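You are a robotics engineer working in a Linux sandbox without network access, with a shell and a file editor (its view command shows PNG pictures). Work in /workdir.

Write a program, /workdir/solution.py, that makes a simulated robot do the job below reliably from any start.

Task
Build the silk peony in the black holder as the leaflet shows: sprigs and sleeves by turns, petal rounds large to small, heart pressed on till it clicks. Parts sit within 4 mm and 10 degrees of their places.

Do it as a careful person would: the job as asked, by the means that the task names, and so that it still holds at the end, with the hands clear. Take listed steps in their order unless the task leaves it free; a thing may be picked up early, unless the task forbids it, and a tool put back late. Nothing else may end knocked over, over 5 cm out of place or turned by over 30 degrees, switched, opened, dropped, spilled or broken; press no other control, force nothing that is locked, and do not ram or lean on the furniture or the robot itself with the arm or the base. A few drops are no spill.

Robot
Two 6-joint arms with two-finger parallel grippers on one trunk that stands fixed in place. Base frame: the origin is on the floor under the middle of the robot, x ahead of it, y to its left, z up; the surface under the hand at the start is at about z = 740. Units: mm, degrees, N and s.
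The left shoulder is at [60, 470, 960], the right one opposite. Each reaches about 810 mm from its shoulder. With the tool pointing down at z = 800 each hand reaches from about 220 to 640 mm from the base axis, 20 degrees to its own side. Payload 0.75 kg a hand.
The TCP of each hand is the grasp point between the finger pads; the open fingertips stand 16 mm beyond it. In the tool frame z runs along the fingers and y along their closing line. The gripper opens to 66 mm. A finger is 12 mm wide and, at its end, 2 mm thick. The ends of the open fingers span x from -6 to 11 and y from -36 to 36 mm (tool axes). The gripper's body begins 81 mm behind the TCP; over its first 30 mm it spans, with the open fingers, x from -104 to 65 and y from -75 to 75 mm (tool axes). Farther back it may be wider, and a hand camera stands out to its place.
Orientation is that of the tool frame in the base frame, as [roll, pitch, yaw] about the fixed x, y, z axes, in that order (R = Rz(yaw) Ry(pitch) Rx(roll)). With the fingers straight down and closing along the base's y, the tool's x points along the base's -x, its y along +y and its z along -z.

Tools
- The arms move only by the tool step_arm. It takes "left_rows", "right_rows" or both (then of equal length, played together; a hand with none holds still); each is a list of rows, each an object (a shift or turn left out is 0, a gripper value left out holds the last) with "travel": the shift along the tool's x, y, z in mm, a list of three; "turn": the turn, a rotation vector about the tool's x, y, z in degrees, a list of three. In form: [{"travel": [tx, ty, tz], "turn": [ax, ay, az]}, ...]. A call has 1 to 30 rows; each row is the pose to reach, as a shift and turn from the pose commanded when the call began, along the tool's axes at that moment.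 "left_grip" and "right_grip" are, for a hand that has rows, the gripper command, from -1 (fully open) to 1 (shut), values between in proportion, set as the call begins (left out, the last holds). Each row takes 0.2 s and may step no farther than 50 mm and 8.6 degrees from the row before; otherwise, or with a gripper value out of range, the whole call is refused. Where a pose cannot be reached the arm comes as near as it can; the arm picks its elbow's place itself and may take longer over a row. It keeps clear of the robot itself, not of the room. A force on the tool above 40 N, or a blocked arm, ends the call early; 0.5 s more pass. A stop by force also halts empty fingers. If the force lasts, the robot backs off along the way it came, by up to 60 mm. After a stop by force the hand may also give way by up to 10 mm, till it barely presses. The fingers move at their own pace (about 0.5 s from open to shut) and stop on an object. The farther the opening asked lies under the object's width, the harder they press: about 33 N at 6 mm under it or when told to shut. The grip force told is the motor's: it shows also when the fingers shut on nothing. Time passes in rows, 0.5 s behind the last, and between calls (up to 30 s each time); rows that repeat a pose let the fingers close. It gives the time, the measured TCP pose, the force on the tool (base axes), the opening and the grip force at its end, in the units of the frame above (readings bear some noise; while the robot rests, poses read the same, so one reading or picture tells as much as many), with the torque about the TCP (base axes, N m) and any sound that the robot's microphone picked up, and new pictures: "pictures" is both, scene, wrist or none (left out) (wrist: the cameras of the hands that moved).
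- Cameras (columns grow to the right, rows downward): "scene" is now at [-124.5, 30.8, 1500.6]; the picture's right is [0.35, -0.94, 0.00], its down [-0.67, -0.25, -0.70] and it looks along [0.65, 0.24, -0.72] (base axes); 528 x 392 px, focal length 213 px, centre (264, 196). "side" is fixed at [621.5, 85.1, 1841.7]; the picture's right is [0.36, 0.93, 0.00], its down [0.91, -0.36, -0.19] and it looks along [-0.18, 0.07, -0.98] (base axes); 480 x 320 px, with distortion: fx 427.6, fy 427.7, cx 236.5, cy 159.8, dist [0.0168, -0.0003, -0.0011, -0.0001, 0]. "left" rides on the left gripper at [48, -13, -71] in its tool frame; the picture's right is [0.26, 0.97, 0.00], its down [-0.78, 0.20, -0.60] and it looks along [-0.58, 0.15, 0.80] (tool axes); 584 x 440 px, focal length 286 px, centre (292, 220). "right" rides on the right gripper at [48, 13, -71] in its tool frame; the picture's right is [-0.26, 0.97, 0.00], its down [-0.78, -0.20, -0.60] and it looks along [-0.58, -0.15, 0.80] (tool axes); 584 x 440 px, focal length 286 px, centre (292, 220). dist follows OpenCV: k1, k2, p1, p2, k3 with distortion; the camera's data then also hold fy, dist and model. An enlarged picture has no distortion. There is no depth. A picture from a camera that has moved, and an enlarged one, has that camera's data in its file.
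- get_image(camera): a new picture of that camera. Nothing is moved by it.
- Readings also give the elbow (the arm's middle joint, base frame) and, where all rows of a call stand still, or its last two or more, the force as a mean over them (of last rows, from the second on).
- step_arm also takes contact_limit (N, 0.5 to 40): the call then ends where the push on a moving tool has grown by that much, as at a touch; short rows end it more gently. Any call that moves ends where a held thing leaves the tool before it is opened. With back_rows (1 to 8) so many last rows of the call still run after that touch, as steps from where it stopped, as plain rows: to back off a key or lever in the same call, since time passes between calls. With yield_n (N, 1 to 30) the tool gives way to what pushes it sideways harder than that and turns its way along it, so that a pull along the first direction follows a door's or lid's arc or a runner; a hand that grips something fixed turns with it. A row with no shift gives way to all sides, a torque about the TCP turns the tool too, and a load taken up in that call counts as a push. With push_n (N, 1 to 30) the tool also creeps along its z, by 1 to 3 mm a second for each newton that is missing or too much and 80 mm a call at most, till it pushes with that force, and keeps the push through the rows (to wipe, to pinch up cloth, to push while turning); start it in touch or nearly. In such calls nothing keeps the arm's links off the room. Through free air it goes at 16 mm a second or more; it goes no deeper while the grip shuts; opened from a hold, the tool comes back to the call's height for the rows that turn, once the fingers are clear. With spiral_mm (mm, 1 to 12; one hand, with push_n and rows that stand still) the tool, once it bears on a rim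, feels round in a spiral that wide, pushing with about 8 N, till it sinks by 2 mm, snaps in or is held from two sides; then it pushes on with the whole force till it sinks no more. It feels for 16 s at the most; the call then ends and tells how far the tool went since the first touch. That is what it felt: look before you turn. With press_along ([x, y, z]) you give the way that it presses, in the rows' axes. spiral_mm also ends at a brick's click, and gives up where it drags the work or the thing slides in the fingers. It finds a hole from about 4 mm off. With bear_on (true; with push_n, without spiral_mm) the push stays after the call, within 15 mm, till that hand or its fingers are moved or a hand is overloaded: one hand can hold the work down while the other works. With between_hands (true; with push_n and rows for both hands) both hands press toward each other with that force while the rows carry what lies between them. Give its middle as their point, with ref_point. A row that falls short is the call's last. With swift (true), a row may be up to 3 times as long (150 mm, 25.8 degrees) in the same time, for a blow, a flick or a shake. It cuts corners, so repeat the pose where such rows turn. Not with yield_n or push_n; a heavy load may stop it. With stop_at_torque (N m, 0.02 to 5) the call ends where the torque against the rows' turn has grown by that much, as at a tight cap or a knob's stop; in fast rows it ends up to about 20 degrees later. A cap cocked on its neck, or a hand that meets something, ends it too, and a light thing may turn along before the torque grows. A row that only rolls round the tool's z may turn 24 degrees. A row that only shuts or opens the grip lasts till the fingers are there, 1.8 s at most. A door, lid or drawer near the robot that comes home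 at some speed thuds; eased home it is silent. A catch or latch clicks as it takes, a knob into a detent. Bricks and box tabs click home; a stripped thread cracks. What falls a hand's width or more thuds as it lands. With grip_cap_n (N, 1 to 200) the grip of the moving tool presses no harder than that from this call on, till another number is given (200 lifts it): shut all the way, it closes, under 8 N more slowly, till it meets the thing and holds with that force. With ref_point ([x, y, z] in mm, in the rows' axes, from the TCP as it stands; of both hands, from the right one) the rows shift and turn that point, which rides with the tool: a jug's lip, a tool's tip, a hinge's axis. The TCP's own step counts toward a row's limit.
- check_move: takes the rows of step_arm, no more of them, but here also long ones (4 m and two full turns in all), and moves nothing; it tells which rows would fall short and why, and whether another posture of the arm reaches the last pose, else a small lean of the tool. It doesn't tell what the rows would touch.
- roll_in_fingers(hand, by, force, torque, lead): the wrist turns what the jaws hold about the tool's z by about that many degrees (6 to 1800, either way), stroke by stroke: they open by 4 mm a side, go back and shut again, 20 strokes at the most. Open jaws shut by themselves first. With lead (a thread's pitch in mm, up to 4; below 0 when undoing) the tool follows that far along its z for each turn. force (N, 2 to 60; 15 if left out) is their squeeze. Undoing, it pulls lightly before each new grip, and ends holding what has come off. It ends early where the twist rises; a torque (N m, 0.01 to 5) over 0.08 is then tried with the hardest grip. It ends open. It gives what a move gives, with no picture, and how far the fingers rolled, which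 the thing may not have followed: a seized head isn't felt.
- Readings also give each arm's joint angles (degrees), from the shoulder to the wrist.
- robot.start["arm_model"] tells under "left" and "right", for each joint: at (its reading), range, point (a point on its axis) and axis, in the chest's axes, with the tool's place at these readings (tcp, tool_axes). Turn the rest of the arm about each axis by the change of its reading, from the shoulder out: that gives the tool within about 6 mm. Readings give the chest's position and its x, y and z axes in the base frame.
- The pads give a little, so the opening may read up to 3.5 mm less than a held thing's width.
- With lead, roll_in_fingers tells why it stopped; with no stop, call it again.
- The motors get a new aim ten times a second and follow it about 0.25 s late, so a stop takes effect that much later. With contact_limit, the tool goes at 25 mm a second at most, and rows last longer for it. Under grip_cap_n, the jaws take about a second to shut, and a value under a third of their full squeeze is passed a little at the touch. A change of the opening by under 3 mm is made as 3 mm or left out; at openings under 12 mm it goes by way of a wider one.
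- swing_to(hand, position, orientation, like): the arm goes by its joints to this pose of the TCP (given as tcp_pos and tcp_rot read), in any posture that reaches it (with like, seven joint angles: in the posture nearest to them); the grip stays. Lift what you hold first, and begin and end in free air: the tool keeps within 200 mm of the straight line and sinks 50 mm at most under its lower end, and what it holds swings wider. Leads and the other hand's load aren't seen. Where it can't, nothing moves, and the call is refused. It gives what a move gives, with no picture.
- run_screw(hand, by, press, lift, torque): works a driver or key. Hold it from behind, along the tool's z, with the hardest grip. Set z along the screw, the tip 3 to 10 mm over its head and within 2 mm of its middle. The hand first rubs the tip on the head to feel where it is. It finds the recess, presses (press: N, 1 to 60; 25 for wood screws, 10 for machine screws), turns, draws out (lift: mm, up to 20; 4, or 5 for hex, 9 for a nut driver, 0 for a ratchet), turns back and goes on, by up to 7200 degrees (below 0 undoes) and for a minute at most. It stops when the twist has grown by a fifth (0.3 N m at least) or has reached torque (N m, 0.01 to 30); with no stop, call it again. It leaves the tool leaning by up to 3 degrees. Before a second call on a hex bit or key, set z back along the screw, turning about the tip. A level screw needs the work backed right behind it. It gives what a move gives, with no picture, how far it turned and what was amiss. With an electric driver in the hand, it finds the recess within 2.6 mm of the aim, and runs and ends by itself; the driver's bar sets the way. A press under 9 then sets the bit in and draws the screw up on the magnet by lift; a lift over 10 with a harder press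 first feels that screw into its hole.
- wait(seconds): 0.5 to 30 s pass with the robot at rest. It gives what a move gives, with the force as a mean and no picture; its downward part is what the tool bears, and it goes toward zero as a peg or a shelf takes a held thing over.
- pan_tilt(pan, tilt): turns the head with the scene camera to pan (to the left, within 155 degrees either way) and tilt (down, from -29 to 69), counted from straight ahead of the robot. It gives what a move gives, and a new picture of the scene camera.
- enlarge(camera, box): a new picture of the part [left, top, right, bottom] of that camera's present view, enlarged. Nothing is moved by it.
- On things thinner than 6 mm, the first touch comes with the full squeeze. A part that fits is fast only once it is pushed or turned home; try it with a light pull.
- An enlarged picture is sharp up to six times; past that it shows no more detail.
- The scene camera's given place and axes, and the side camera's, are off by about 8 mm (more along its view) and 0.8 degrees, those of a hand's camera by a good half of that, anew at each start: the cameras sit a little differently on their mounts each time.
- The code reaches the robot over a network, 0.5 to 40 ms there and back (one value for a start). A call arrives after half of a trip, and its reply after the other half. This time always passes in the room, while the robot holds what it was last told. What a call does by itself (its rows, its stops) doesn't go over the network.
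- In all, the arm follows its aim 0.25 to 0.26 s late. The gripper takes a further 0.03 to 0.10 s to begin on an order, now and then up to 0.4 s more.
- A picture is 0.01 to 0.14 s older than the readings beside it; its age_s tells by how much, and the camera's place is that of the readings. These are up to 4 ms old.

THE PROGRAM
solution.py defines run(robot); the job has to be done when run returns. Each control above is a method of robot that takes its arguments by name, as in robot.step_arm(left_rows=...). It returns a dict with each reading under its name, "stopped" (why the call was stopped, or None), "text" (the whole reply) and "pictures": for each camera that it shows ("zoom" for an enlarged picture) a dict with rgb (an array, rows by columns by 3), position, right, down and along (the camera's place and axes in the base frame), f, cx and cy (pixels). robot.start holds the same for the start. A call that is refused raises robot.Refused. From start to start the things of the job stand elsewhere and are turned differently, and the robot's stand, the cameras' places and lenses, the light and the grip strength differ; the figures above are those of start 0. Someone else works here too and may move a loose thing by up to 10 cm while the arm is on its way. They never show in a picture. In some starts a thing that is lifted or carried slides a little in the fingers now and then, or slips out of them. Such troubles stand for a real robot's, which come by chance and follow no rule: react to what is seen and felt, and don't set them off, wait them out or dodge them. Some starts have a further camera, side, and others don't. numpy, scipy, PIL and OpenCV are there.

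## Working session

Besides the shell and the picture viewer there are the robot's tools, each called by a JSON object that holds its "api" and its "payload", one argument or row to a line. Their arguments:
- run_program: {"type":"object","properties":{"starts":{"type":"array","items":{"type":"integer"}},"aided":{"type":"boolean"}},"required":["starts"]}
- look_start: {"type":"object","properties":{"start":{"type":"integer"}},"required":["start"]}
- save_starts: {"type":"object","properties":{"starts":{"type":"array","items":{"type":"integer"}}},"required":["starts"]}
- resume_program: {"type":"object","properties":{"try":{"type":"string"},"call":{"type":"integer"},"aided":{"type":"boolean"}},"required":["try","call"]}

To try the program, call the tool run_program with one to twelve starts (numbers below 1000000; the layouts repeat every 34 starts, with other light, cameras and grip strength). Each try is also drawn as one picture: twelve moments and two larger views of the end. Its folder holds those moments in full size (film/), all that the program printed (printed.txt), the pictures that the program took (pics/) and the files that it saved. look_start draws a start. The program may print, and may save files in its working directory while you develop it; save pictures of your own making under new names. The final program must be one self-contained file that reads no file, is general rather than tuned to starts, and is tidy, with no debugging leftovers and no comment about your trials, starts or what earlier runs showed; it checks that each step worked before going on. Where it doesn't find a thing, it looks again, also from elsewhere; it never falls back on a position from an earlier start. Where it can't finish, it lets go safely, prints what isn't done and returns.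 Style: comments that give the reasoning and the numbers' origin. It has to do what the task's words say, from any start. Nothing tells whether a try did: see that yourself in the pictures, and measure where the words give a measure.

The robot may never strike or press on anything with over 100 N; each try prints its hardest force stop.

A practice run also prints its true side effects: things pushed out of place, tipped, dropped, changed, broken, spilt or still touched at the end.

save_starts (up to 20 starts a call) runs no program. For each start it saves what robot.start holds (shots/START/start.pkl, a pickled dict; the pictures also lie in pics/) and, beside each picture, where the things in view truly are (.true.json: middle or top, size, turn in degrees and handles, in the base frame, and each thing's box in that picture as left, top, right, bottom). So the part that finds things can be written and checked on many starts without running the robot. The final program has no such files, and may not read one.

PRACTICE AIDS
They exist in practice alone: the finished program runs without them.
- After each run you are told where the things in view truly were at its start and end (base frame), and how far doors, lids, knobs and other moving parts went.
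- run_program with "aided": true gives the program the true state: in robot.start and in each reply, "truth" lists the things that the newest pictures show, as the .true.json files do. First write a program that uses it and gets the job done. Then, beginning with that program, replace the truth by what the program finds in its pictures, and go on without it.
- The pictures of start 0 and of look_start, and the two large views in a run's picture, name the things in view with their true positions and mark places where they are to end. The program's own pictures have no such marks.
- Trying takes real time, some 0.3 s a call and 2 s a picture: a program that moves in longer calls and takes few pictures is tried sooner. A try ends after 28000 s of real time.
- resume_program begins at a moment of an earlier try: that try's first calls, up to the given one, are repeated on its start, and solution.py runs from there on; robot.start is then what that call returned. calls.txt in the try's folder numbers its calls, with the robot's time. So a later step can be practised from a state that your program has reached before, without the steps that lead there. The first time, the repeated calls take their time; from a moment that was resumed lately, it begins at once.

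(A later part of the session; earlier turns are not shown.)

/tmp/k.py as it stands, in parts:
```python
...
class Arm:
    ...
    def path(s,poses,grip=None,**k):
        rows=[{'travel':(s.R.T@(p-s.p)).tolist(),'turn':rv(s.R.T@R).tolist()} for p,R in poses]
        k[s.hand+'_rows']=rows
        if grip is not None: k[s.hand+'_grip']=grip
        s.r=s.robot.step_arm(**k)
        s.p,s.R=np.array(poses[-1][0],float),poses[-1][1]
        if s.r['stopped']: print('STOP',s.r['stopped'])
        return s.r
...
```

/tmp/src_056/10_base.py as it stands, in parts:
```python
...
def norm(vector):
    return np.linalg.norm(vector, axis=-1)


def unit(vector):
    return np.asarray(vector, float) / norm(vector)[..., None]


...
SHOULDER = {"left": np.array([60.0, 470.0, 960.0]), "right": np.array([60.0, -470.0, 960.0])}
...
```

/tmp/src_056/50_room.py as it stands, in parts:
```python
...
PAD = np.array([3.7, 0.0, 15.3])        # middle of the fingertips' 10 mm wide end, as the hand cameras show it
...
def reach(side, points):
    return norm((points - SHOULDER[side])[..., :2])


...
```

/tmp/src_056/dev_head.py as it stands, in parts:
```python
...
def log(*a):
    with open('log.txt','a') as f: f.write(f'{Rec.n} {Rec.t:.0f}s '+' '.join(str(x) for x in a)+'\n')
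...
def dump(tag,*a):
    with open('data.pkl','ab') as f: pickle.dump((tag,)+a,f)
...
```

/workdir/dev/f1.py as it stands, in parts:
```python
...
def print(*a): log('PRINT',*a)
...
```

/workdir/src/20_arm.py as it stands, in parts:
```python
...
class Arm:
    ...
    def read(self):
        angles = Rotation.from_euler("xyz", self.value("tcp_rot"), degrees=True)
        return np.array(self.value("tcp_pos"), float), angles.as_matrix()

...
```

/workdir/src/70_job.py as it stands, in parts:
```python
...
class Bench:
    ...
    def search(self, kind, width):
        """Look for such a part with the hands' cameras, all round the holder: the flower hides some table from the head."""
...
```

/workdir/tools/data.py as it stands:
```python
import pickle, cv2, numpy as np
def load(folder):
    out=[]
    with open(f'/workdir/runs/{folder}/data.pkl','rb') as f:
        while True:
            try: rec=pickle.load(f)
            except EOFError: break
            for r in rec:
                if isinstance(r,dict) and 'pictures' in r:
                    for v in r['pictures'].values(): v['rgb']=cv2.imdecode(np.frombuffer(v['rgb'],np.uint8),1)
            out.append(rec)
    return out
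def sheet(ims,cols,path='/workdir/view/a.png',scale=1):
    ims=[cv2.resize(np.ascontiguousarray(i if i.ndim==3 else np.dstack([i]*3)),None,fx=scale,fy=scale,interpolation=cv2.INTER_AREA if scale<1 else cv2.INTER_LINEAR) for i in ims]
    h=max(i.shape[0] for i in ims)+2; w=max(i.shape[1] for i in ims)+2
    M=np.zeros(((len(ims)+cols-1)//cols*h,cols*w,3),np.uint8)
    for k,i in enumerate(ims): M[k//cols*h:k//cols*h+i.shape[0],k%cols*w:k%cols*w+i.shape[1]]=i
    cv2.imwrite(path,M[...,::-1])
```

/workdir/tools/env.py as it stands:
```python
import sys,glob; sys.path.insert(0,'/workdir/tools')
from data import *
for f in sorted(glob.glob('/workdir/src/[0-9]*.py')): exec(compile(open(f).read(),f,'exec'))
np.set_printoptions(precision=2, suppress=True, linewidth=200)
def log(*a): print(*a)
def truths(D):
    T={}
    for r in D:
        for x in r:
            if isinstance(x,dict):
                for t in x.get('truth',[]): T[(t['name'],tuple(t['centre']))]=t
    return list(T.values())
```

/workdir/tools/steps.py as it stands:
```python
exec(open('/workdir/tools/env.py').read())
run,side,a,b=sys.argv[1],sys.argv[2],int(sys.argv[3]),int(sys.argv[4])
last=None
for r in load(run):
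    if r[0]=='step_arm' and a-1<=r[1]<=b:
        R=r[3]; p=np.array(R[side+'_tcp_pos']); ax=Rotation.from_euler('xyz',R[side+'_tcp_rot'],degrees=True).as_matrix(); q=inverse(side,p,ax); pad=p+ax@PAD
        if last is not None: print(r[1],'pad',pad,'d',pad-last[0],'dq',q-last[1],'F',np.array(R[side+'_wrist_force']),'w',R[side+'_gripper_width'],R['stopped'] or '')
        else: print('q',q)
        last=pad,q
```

```bash
cd /workdir && cat > /tmp/dn.py <<'E'
import glob,re,sys,numpy as np
SH={'left':np.array([60,470.]),'right':np.array([60,-470.])}
for b in sys.argv[1:]:
    rows=[]
    for d in sorted(glob.glob(f'/workdir/runs/{b}_*')):
        L=open(d+'/log.txt').read().split('\n'); side=None; top=None; n=0
        for i,l in enumerate(L):
            m=re.search(r'travel (\w+)',l)
            if m: side=m[1]
            m=re.search(r's inspect ([^\[]*) \[([^\]]*)\]',l)
            if m: kind=m[1]; top=np.array(m[2].split(),float); n=0
            m=re.search(r'down \[([^\]]*)\] \[([^\]]*)\] \[([^\]]*)\]',l)
            if m and top is not None:
                miss=np.array(m[1].split(),float); o=top[:2]-SH[side]; o/=np.linalg.norm(o); n+=1
                g=re.search(r's gripped [^\[]* ([\d.]+) (\S+) (-?\d+) \[',L[i+1])
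                rows.append((-miss[:2]@o,miss[1]*o[0]-miss[0]*o[1],miss[2],len(m[3].split()),n,float(g[1]) if g else -1,d[-3:],l.split()[0],kind,g and g[3]))
            if ' gripped ' in l: top=None
    A=np.array([r[:6] for r in rows])
    print(b,len(A),'over pct',np.percentile(A[:,0],[1,5,25,50,75,95,99]).round(1),'side',np.percentile(abs(A[:,1]),[50,95,99]).round(1),'z',np.percentile(A[:,2],[1,5,50,95,99]).round(1),'steps',A[:,3].mean().round(1),'second',(A[:,4]>1).sum())
    if b!='058':
        for r in rows:
            if r[0]>2 or r[4]>1 or r[2]<-1.2 or 0<=r[5]<5: print('   ',np.round(r[:6],1),*r[6:])
E
python3 /tmp/dn.py 051 055 056 058
```

```text
051 289 over pct [-1.8 -1.1 -0.3  0.3  0.7  1.5  2.5] side [0.4 1.  1.2] z [-7.3 -1.2 -0.2  1.6  3.8] steps 7.2 second 10
    [ 1.8  0.1 -1.4  7.   1.  11.2] 103 566 calyx 18
    [ 0.8  0.1 -0.1  6.   2.  39.4] 103 965 42 mm petal round 37
    [-1.   0.1 -6.2  5.   1.   9.2] 105 340 sleeve -15
    [-0.4 -0.7 -0.6  6.   2.   9.2] 105 493 sleeve 40
    [-0.5  0.1 -0.7  6.   2.  52.2] 105 869 56 mm petal round 18
    [-2.5 -0.5  0.4  5.   2.  39.2] 105 923 42 mm petal round 30
    [  2.3  -1.  -24.7   3.    1.    0. ] 106 422 sleeve 24
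    [ 2.9  0.8 -1.6  9.   1.  11.3] 106 664 calyx 18
    [ 1.4 -0.  -1.5 10.   1.  11.8] 106 715 calyx 37
    [ 1.5 -0.3 -2.8 10.   1.  12. ] 106 1085 70 mm petal round -25
    [ 0.4 -0.  -0.   8.   2.  21.1] 106 1254 stamen 34
    [  3.7  -1.4 -15.4   4.    1.    0. ] 110 829 84 mm petal round 24
    [-0.2  0.   1.4  8.   2.  21. ] 110 1089 stamen 18
    [  1.6   0.1 -26.4   3.    1.    0. ] 111 193 sprig 30
    [ 0.1  0.8 -0.5  6.   1.   0. ] 111 773 122 mm petal round 52
    [ 0.5 -0.5 -1.2  7.   1.  12.2] 111 1097 70 mm petal round -25
    [ 0.3  0.8 -4.   6.   1.  19.2] 111 1252 stamen -30
    [-1.5 -0.7  3.6  8.   2.  14.8] 111 1339 heart 24
    [-0.   0.1  1.   7.   2.  52.6] 116 112 56 mm petal round 40
    [ 1.9  0.2 -1.2  8.   1.  11.5] 116 707 calyx 18
    [ 2.5  0.9 -1.4 10.   1.  11.9] 116 734 calyx 34
    [ 2.5 -0.7 -1.1 10.   1.  11.9] 116 953 84 mm petal round 34
    [ 2.2 -0.8 -1.  10.   1.  12.6] 116 1007 70 mm petal round 30
    [ 1.7  0.2 -1.3 10.   1.  11.9] 127 704 calyx 30
    [ 2.1 -1.2 -0.6 10.   1.  12.1] 127 990 70 mm petal round 30
    [ 0.7 -0.8  1.4 10.   1.   0. ] 130 306 calyx 18
    [ 0.   0.3 -0.4  7.   2.  53.5] 130 925 56 mm petal round 34
    [ 1.5 -1.1 -2.9 10.   1.  11.2] 133 631 calyx 37
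    [ 1.6 -0.8 -1.6 10.   1.  12.2] 133 886 70 mm petal round 30
    [ 0.4 -0.4 -0.1  8.   2.  52.5] 133 940 56 mm petal round 40
055 279 over pct [-2.  -1.2 -0.2  0.4  1.   2.8  3.9] side [0.3 1.  1.3] z [-2.4 -1.4 -0.1  1.4  2.9] steps 7.5 second 6
    [ 2.2 -0.7 -0.9 10.   1.  12. ] 136 107 70 mm petal round 30
    [-1.2  0.7  0.2  6.   2.   9.5] 138 264 sleeve 34
    [ 0.8 -0.1 -1.3 10.   1.  12.2] 138 657 calyx 18
    [ 0.4  0.2 -1.9 10.   1.  11.5] 138 684 calyx 34
    [ 2.6  0.1 -1.3 10.   1.  12.4] 138 732 122 mm petal round 30
    [ 3.2 -0.3 -1.  10.   1.  12.4] 138 835 98 mm petal round 30
    [ 2.4  0.5 -0.7 10.   1.  12.1] 138 1000 70 mm petal round 30
    [ 1.2  0.1 -2.2  6.   1.  12.1] 141 548 calyx 18
    [ 1.7 -0.9 -2.4  9.   1.  12.4] 141 574 calyx 24
    [ 2.1  0.3 -0.1  9.   1.  11.8] 141 691 112 mm petal round 18
    [ 2.  -0.8 -0.7 10.   1.  12.1] 141 868 70 mm petal round 18
    [-2.  -0.1  0.2  6.   2.  20.8] 141 1079 stamen 24
    [ 3.   0.4 -0.3 10.   1.  12.4] 142 621 calyx 18
    [ 4.2  0.1 -2.6  8.   1.  12. ] 142 648 calyx 18
    [ 2.5 -0.2 -0.9 10.   1.  12.4] 142 755 112 mm petal round 18
    [ 3.5 -0.2 -1.1 10.   1.  11.6] 142 808 98 mm petal round 18
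    [ 2.8  0.3 -0.7 10.   1.  12.2] 143 682 calyx 18
    [ 2.2  0.2 -1.2 10.   1.  12.2] 143 710 calyx 18
    [ 2.8  0.1 -0.9  9.   1.  12.2] 143 879 98 mm petal round 18
    [ 1.5  0.  -1.4 10.   1.  12.5] 143 1011 70 mm petal round 30
    [ 2.3 -0.5 -1.4 10.   1.  11.8] 146 640 calyx 30
    [ 0.3  0.3 -0.7  6.   2.  19.7] 146 1094 stamen 37
    [ 2.4 -0.7 -0.4 10.   1.  12.2] 147 137 70 mm petal round 18
    [ 3.5 -0.  -2.   9.   1.  13.5] 147 431 sprig -25
    [ 3.4  0.1 -0.4 10.   1.  11.6] 147 708 calyx 18
    [ 4.  -0.6 -2.7 10.   1.  12.2] 147 736 calyx 30
    [ 2.7  0.7 -1.1 10.   1.  11.6] 147 796 122 mm petal round 30
    [ 2.5  0.2 -0.8 10.   1.  12.4] 147 857 112 mm petal round 30
    [ 2.9 -0.3 -0.9 10.   1.  11.6] 147 914 98 mm petal round 30
    [ 2.3  0.5 -0.7 10.   1.  12.4] 147 963 84 mm petal round 30
    [ 2.1  0.7 -0.8  8.   2.  39.2] 147 1152 42 mm petal round 18
    [ 0.8  0.2 -0.1  7.   2.   0. ] 148 465 sprig 18
    [ 3.2  0.2 -2.3  9.   1.  11.5] 148 626 calyx 18
    [ 0.7 -1.3 -2.3  8.   1.  12.2] 148 883 70 mm petal round -25
    [ 1.9 -0.5 -2.5 10.   1.  12.2] 149 600 calyx 34
    [ 2.7  0.5 -1.8 10.   1.  11.8] 149 865 70 mm petal round -25
    [ 2.4 -0.6 -0.5 10.   1.  12.5] 149 893 70 mm petal round 30
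    [ 3.   0.5 -0.8 10.   1.  11.4] 152 638 calyx 18
    [ 3.9  0.1 -1.2 10.   1.  12.1] 152 667 calyx 18
    [ 2.1 -0.3  0.3 10.   1.  12.5] 152 878 84 mm petal round 18
    [ 2.6 -0.7 -0.2 10.   1.  11.6] 152 928 70 mm petal round 30
    [ 0.9 -0.4 -1.8  9.   1.  11.8] 152 955 70 mm petal round -25
    [ 0.8 -0.1  0.5  8.   2.  10. ] 153 339 sleeve 34
    [ 3.3  0.3 -2.3  7.   1.  12.2] 153 535 calyx 18
    [ 3.9 -0.5 -2.3 10.   1.  12.6] 153 562 calyx 34
    [ 3.  -0.4 -1.2 10.   1.  12.6] 153 829 70 mm petal round 24
    [ 2.4 -0.3 -0.7 10.   1.  12.6] 153 857 70 mm petal round 30
    [ 1.  -0.4  2.1  5.   1.   0. ] 153 1019 stamen 34
    [-1.3 -1.   0.5  7.   1.   0. ] 153 1049 stamen 37
056 316 over pct [-2.2 -1.2 -0.2  0.3  0.9  2.5  3.5] side [0.4 1.1 1.3] z [-2.9 -1.7 -0.2  2.8  4.2] steps 7.5 second 17
    [ 1.3 -0.2 -1.6 10.   1.  12.9] 154 282 sprig 30
    [ 1.5 -0.5 -2.4  8.   1.  13.6] 154 545 sprig 24
    [ 3.7 -0.2 -1.  10.   1.  12.2] 154 674 calyx 18
    [ 1.7 -0.5 -2.9 10.   1.  11.5] 154 701 calyx 34
    [ 2.7  0.2 -1.1 10.   1.  11.9] 154 753 122 mm petal round 18
    [ 1.4 -0.3 -2.8  7.   1.  12.2] 154 968 70 mm petal round -25
    [-0.5 -0.1  2.6  8.   2.  14.7] 154 1235 heart 30
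    [ 1.3 -0.5 -1.3 10.   1.  12.2] 155 156 70 mm petal round 30
    [-0.3 -0.2 -0.1  7.   2.   9.9] 155 558 sleeve 18
    [ 1.5  1.2 -2.9 10.   1.  12.2] 155 611 calyx 30
    [ 2.5 -0.9 -0.6 10.   1.  11.9] 155 767 98 mm petal round 18
    [ 3.3 -0.4 -0.9 10.   1.  11.9] 155 822 84 mm petal round 18
    [ 1.1  0.3 -2.8  9.   1.  12.2] 155 881 70 mm petal round -25
    [-2.6 -0.4  3.4  7.   2.  37.4] 155 999 42 mm petal round 0
    [ 0.4 -0.4  1.7  8.   2.  14.6] 155 1099 heart 18
    [-2.8  0.7  5.4  8.   2.  20.5] 157 110 stamen 18
    [ 2.9 -0.3 -0.9 10.   1.  11.6] 157 623 calyx 18
    [ 0.5 -0.6 -1.6 10.   1.  12.2] 157 652 calyx 18
    [ 2.6 -0.2 -0.5 10.   1.  12.4] 157 702 122 mm petal round 18
    [ 2.7 -0.4 -0.3 10.   1.  11.6] 157 805 98 mm petal round 18
    [ 2.8  0.2 -0.5 10.   1.  12.4] 157 858 84 mm petal round 18
    [-0.3 -0.8 -0.7  6.   2.  39.7] 157 1007 42 mm petal round 43
    [ 2.  -0.7 -1.6  7.   1.  11.7] 158 643 calyx 18
    [ 0.6  0.6 -1.4 10.   1.  12.3] 158 671 calyx 18
    [ 1.9  0.6 -2.   8.   1.  11.7] 158 970 70 mm petal round -25
    [ 0.9  0.2 -1.3 10.   1.  13.6] 159 409 sprig 24
    [ 2.5 -0.  -1.9 10.   1.  12.2] 159 568 calyx 30
    [ 0.4  0.7 -0.5  6.   2.  40.5] 159 988 42 mm petal round 24
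    [ 0.5 -0.2 -0.4  7.   2.  15. ] 159 1098 heart 30
    [-0.1  0.6 -0.7  6.   2.   9.6] 160 267 sleeve 18
    [ 2.5  0.1 -1.6  9.   1.  11.6] 160 583 calyx 18
    [ 0.7 -0.7 -2.1  7.   1.  12.2] 160 849 70 mm petal round -25
    [ 1.3  0.1 -1.8  9.   1.  11.9] 162 610 calyx 18
    [ 1.2  0.2  1.1  8.   2.  52.8] 162 943 56 mm petal round 18
    [-1.2  0.4  3.2  7.   2.  53. ] 163 145 56 mm petal round 30
    [ 0.  -0.5 -0.5  6.   2.   9.5] 163 180 stem -30
    [-2.9  0.2  4.2  6.   2.   9.2] 163 647 sleeve 24
    [ 2.7  0.  -0.8 10.   1.  12.2] 163 704 calyx 18
    [ 1.5 -0.6 -2.  10.   1.  12.2] 163 731 calyx 24
    [ 3.4 -0.8 -1.  10.   1.  11.9] 163 780 122 mm petal round 18
    [ 3.5  0.1 -0.7  9.   1.  11.9] 163 836 112 mm petal round 18
    [ 4.7  0.6 -1.1 10.   1.  11.9] 163 891 98 mm petal round 18
    [-1.2 -0.3  1.7  7.   2.  20.7] 163 1195 stamen 24
    [-0.1  0.2 -0.4  7.   2.  14.6] 163 1300 heart 24
    [ 2.4 -0.7 -1.8 10.   1.  12.3] 170 103 70 mm petal round 30
    [-0.4  0.2  0.5  7.   2.  40.2] 170 137 42 mm petal round 43
    [ 4.2 -0.1 -5.   7.   1.  12.9] 170 510 sprig 18
    [ 0.6 -0.8 -1.6 10.   1.  11.7] 170 642 calyx 18
    [ 2.   0.7  0.2 10.   1.  11.7] 170 751 112 mm petal round 18
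    [ 1.5  0.1 -2.1  7.   1.  11.7] 170 907 70 mm petal round -25
    [ 1.9 -0.6 -1.9 10.   1.  12.3] 183 572 calyx 34
    [ 2.1 -1.1 -1.2 10.   1.   0. ] 183 851 70 mm petal round -25
    [ 2.9  0.2 -0.6 10.   1.   0. ] 183 882 70 mm petal round 30
    [ 1.6 -0.3 -1.6 10.   1.  11.9] 183 939 70 mm petal round 30
    [ 1.4 -0.1 -1.4 10.   1.  12.2] 185 91 calyx 40
    [ 1.7 -0.8 -4.8  6.   1.  12.9] 185 413 sprig -12
    [ 1.8 -0.9 -1.9 10.   1.  12.2] 185 571 calyx 40
    [ 3.4 -0.2 -1.7 10.   1.  11.8] 187 559 calyx 34
    [ 2.3  0.  -0.9 10.   1.  11.8] 187 772 84 mm petal round 34
    [-0.2  1.3  1.9  8.   2.  19.6] 187 1016 stamen 34
058 401 over pct [-1.  -0.7  0.2  0.9  2.8  5.4  7.6] side [0.4 1.  1.3] z [-7.4 -3.1 -0.5  0.8  1.9] steps 7.6 second 68
```

```bash
cd /workdir && python3 tools/steps.py 058_start175 left 668 689 | cut -c1-170
```

```text
q [ 4.2  56.85 50.98 -0.68 49.86 -0.48]
670 pad [711.93 425.22 767.65] d [  5.63   0.7  -13.69] dq [ 0.07  2.79 -2.81 -0.68 -0.07  0.96] F [-20.2   1.4   3.4] w 21.3 
671 pad [715.8  424.8  760.89] d [ 3.87 -0.43 -6.76] dq [-0.    0.91 -0.21  0.03 -1.71 -0.08] F [-2.   0.8  3.7] w 21.3 
672 pad [712.3  425.12 746.04] d [ -3.5    0.32 -14.85] dq [-0.    1.47 -0.29 -0.01 -0.08  0.  ] F [-20.3   0.8   4.1] w 21.3 
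673 pad [715.71 424.91 745.86] d [ 3.41 -0.21 -0.18] dq [-0.01  0.69 -1.25  0.01  0.17 -0.01] F [-22.8   2.    3.3] w 21.3 
674 pad [715.88 425.34 742.96] d [ 0.17  0.43 -2.9 ] dq [-0.01  0.45 -0.36 -0.13  0.01  0.08] F [-21.8   0.3   5. ] w 21.3 
675 pad [717.34 425.94 742.87] d [ 1.45  0.6  -0.09] dq [-0.07  0.26 -0.46  0.04 -0.   -0.09] F [-23.1   0.7   6.5] w 21.3 
676 pad [717.76 426.03 742.87] d [0.43 0.1  0.  ] dq [-0.01  0.04 -0.05  0.01 -0.09 -0.01] F [-17.6   1.4   6.8] w 21.3 
677 pad [719.77 425.92 742.79] d [ 2.01 -0.11 -0.08] dq [-0.01  0.27 -0.41  0.   -0.25 -0.  ] F [-13.7   0.7   6.8] w 21.3 
678 pad [722.31 425.52 742.81] d [ 2.54 -0.4   0.02] dq [-0.    0.33 -0.54  0.08 -0.3  -0.42] F [-21.1   1.5  10. ] w 21.3 
679 pad [703.77 426.79 759.68] d [-18.54   1.27  16.87] dq [-0.01 -4.54  4.96  0.13  2.67 -0.44] F [21.9 -2.  -6.4] w 21.3 
680 pad [707.84 426.14 760.83] d [ 4.07 -0.64  1.15] dq [-0.08 -0.16  0.45  0.42 -1.68  0.24] F [13.9 -1.  -4. ] w 21.3 
681 pad [715.25 427.08 769.4 ] d [7.41 0.94 8.57] dq [-0.01 -0.02 -1.26 -0.51 -0.21  0.8 ] F [-13.6   0.9  -0.5] w 21.3 
682 pad [717.91 426.51 761.81] d [ 2.66 -0.57 -7.59] dq [ 0.05  1.35 -1.15 -0.09 -0.42 -0.25] F [-22.9   2.3   3. ] w 21.3 
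683 pad [717.93 425.01 747.72] d [  0.03  -1.51 -14.1 ] dq [ 0.13  1.4   0.03 -0.05 -1.53  0.1 ] F [-6.7  1.1  4.1] w 21.3 
684 pad [717.28 424.47 742.81] d [-0.66 -0.54 -4.91] dq [ 0.01  0.52 -0.13  0.15 -0.19  0.09] F [-19.6   2.    5.9] w 21.3 
685 pad [718.93 424.16 742.92] d [ 1.65 -0.31  0.11] dq [ 0.    0.31 -0.6   0.06  0.09 -0.13] F [-19.8   0.1   6.1] w 21.3 
686 pad [720.96 424.04 742.84] d [ 2.03 -0.12 -0.07] dq [-0.02  0.18 -0.21  0.07 -0.48 -0.15] F [-13.2   0.    7.9] w 21.3 
687 pad [722.04 424.03 742.66] d [ 1.08 -0.01 -0.18] dq [-0.01  0.08 -0.04  0.   -0.34 -0.  ] F [-14.1   0.1   9.5] w 21.3 
688 pad [723.73 425.02 742.57] d [ 1.68  0.99 -0.08] dq [-0.13  0.23 -0.37  0.14 -0.17 -0.3 ] F [-21.3   1.1   9.8] w 0.0 
689 pad [724.91 424.81 742.99] d [ 1.18 -0.21  0.42] dq [ 0.01  0.06 -0.1  -0.   -0.25  0.02] F [11.4 -1.3  0.4] w 22.0 
```

```bash
cd /workdir && cat tools/env.py | head -30; cat > /tmp/seq.py <<'E'
exec(open('/workdir/tools/env.py').read())
import glob,re,pickle,os
out=[]
for b in sys.argv[1:]:
  for d in sorted(glob.glob(f'/workdir/runs/{b}_*')):
    run=os.path.basename(d)
    L=open(d+'/log.txt').read().split('\n'); side=None; top=None
    R={r[1]:r[3] for r in load(run) if r[0]=='step_arm'}
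    for i,l in enumerate(L):
        m=re.search(r'travel (\w+)',l)
        if m: side=m[1]
        m=re.search(r's inspect ([^\[]*) \[([^\]]*)\] \[([^\]]*)\] (\S+)',l)
        if m: kind=m[1]; top=np.array(m[2].split(),float); tm=float(m[4]); n=0
        m=re.search(r'down \[([^\]]*)\] \[([^\]]*)\] \[([^\]]*)\]',l)
        if m and top is not None:
            miss=np.array(m[1].split(),float); o=unit((top-SHOULDER[side])*[1,1,0]); n+=1; c=int(l.split()[0]); k=len(m[3].split())
            def pad(c):
                r=R[c]; return np.array(r[side+'_tcp_pos'])+Rotation.from_euler('xyz',r[side+'_tcp_rot'],degrees=True).as_matrix()@PAD
            try: P=np.array([pad(j) for j in range(c-k+1,c+1)])
            except KeyError: continue
            E=P-P[-1]-miss
            g=re.search(r's gripped [^\[]* ([\d.]+) (\S+) (-?\d+) \[[^\]]*\] \[([^\]]*)\]',L[i+1])
            out.append(dict(run=run,call=c,kind=kind,side=side,n=n,z=E[:,2],o=E@o,F=np.array(m[3].split(),float),top=top,tm=tm,w=g and float(g[1]),tilt=g and int(g[3]),close=(pad(c+1)-P[-1])@o if c+1 in R else 0,reach=reach(side,top)))
        if ' gripped ' in l: top=None
pickle.dump(out,open('/tmp/seq.pkl','wb'))
E
time python3 /tmp/seq.py 051 055 056 058
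```

```text
import sys,glob; sys.path.insert(0,'/workdir/tools')
from data import *
for f in sorted(glob.glob('/workdir/src/[0-9]*.py')): exec(compile(open(f).read(),f,'exec'))
np.set_printoptions(precision=2, suppress=True, linewidth=200)
def log(*a): print(*a)
def truths(D):
    T={}
    for r in D:
        for x in r:
            if isinstance(x,dict):
                for t in x.get('truth',[]): T[(t['name'],tuple(t['centre']))]=t
    return list(T.values())
real	0m38.085s
user	0m35.779s
sys	0m2.015s
```

```bash
cd /workdir && python3 - <<'E'
import pickle,numpy as np
np.set_printoptions(precision=1,suppress=True,linewidth=220,floatmode='fixed')
S=pickle.load(open('/tmp/seq.pkl','rb'))
H={'calyx':12,'sprig':8.5}
rng=np.random.default_rng(0)
sel=[s for s in S if s['o'][-1]>2 and s['run'][:3]!='058']
print(len(sel))
for s in sel[::2]:
    print(s['run'][-3:],s['kind'][:5],s['tilt'],f"r{s['reach']:.0f} dz{s['top'][2]-740-H.get(s['kind'],7.5):4.1f}",'z',s['z'][2:],'o',s['o'][2:],'F',s['F'][4:].round().astype(int),f"c{s['close']:.1f}")
E
```

```text
62
106 sleev 24 r547 dz13.4 z [24.7] o [2.3] F [] c0.3
110 84 mm 24 r600 dz-2.4 z [25.0 15.4] o [1.1 3.7] F [] c-0.5
116 84 mm 34 r621 dz 0.5 z [11.3  6.4  3.0  2.3  1.2  1.0  0.9  1.1] o [-2.7 -0.3 -0.2  0.5  0.6  1.5  1.9  2.5] F [5 5 5 5 6 6] c-0.3
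127 70 mm 30 r598 dz-0.0 z [10.4  5.3  2.6  2.6  1.9  1.6  0.6  0.6] o [-2.5 -1.0 -1.1  0.4  1.3  1.9  1.5  2.1] F [5 5 5 4 3 6] c-0.2
138 122 m 30 r585 dz-0.0 z [10.9  5.4  3.3  1.0  0.9  1.1  1.2  1.3] o [-1.5 -0.9 -0.7 -0.1  0.4  1.0  1.8  2.6] F [5 5 6 6 6 4] c0.2
138 70 mm 30 r520 dz-1.0 z [11.1  6.1  3.5  1.4  0.8  0.7  0.8  0.7] o [-2.7 -1.6 -0.4  0.2  0.9  1.7  2.2  2.4] F [5 7 6 5 3 6] c-0.2
141 70 mm 18 r545 dz-1.3 z [12.5  9.4  3.5  1.0  1.1  1.1  0.8  0.7] o [ 0.1  2.0 -1.1 -1.4  0.3  1.1  1.8  2.0] F [ 4  6  7  8  8 11] c0.3
142 calyx 18 r556 dz 1.5 z [10.7  6.9  3.5  3.1  3.1  2.6] o [-4.1 -1.0 -0.0  1.2  3.6  4.2] F [ 6  7  7 11] c-1.3
142 98 mm 18 r359 dz-0.9 z [10.2  6.8  2.6  1.2  1.1  1.1  1.3  1.1] o [-2.2 -1.9 -2.1 -0.3  1.0  1.8  3.2  3.5] F [ 5  6  8 10  7 11] c-0.2
143 calyx 18 r572 dz 0.2 z [11.3  5.5  4.0  1.8  1.8  1.3  1.1  1.2] o [-2.3 -0.5  0.4  1.0  2.1  2.2  2.3  2.2] F [4 5 4 8 9 7] c-1.7
146 calyx 30 r651 dz-0.3 z [14.2  8.3  3.3  1.8  1.9  1.8  1.4  1.4] o [ 0.6  0.0 -0.4 -0.1  0.6  1.6  2.3  2.3] F [4 6 8 8 9 9] c-1.6
147 sprig -25 r504 dz 0.0 z [10.9  5.5  3.1  2.0  1.9  1.8  2.0] o [-3.6 -1.4 -1.1 -0.0  1.5  2.5  3.5] F [ 4  5  6  7 10] c-0.1
147 calyx 30 r535 dz-0.7 z [11.8  5.9  3.7  3.4  3.1  3.0  2.8  2.7] o [-1.8 -1.8 -0.6  1.2  3.2  4.5  4.4  4.0] F [ 7  6  7  8  8 10] c-2.7
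147 112 m 30 r463 dz 0.6 z [10.0  6.6  2.6  2.1  0.8  0.8  1.0  0.8] o [-3.5 -1.3 -0.3  0.4  1.0  1.9  2.6  2.5] F [5 5 5 6 5 4] c0.0
147 84 mm 30 r594 dz-0.3 z [10.4  6.1  3.1  1.0  1.0  1.2  1.7  0.7] o [-1.9 -1.9 -0.9 -0.2  0.9  1.4  2.5  2.3] F [4 5 6 5 3 6] c0.1
148 calyx 18 r607 dz 0.2 z [10.0  4.8  2.8  2.6  2.6  2.5  2.3] o [-2.2 -1.1 -1.3 -0.1  1.1  2.0  3.2] F [ 4  5  6  7 10] c-0.8
149 70 mm 30 r580 dz-0.6 z [5.8 7.4 2.9 1.1 0.8 0.6 0.7 0.5] o [-6.4 -0.3 -1.0 -0.5  0.1  1.4  2.2  2.4] F [3 5 6 7 4 6] c-0.1
152 calyx 18 r522 dz 0.1 z [11.4  5.7  3.0  1.9  1.5  1.5  1.3  1.1] o [-2.0 -1.0 -0.7 -0.5  1.3  2.5  4.0  3.9] F [5 5 7 7 7 8] c-2.2
152 70 mm 30 r622 dz-0.4 z [10.6  6.6  2.9  1.4  1.5  0.9  1.1  0.1] o [-2.2 -1.6 -0.8 -0.2  1.2  2.0  2.7  2.6] F [5 5 4 5 3 3] c-0.2
153 calyx 34 r526 dz 0.2 z [8.6 6.0 3.0 2.6 2.2 2.3 2.2 2.3] o [-4.4 -2.7 -0.9  0.4  1.7  3.2  4.1  3.9] F [6 8 9 7 7 6] c-2.4
153 70 mm 30 r527 dz 0.0 z [10.6  6.3  3.1  1.1  1.0  1.4  0.9  0.7] o [-3.0 -1.0 -0.4  0.8  1.5  2.6  2.3  2.4] F [6 8 6 3 5 6] c-0.0
154 122 m 18 r576 dz 0.1 z [9.9 6.1 2.3 1.6 1.2 0.9 1.0 1.1] o [-2.7 -2.1 -0.4 -0.3  0.3  1.1  1.4  2.7] F [4 4 5 6 5 4] c0.2
155 84 mm 18 r553 dz 0.5 z [10.6  6.0  2.5  1.3  1.1  1.2  1.5  0.9] o [-2.4 -1.9 -0.4 -0.3  0.5  1.6  3.3  3.3] F [4 4 5 5 3 6] c-0.1
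157 122 m 18 r561 dz 1.0 z [11.7  5.8  2.6  1.5  1.0  1.0  1.0  0.5] o [-1.7 -1.2 -0.7 -0.3  0.1  2.1  2.4  2.6] F [4 4 6 4 4 7] c0.1
157 84 mm 18 r565 dz 0.6 z [10.4  6.2  3.2  1.4  1.0  1.0  1.0  0.5] o [-3.1 -1.2 -0.1  0.4  0.5  1.8  2.7  2.8] F [4 4 5 4 4 7] c-0.0
160 calyx 18 r579 dz-1.4 z [8.6 5.1 2.6 2.0 2.0 1.9 1.6] o [-3.7 -3.2 -0.4  1.1  1.4  2.1  2.5] F [ 4  4  4  6 11] c-1.6
163 122 m 18 r609 dz 1.7 z [8.1 6.9 4.4 1.7 1.3 1.5 1.4 1.0] o [-4.3 -0.1 -0.7 -0.3  0.5  1.3  2.5  3.4] F [ 4  6  7  8  7 10] c0.5
163 98 mm 18 r456 dz-0.1 z [11.3  6.8  2.2  1.9  1.5  1.7  1.6  1.1] o [-3.7 -1.1 -0.4  0.1  0.9  2.6  4.6  4.7] F [4 4 6 6 4 6] c-0.4
170 sprig 18 r614 dz 0.2 z [9.9 6.5 5.7 5.4 5.0] o [-2.3 -1.6  1.0  3.7  4.2] F [ 6  7 11] c-0.2
183 70 mm -25 r646 dz 0.4 z [7.4 6.8 3.8 2.5 1.1 1.0 1.1 1.2] o [-3.3 -0.6 -0.7 -0.3  0.8  1.9  2.2  2.1] F [5 5 6 7 6 7] c-0.5
187 calyx 34 r526 dz 0.0 z [10.6  4.7  2.6  2.0  2.0  1.7  1.9  1.7] o [-3.6 -2.4 -0.4 -0.0  0.8  2.0  3.3  3.4] F [5 6 9 7 5 5] c-2.6
```

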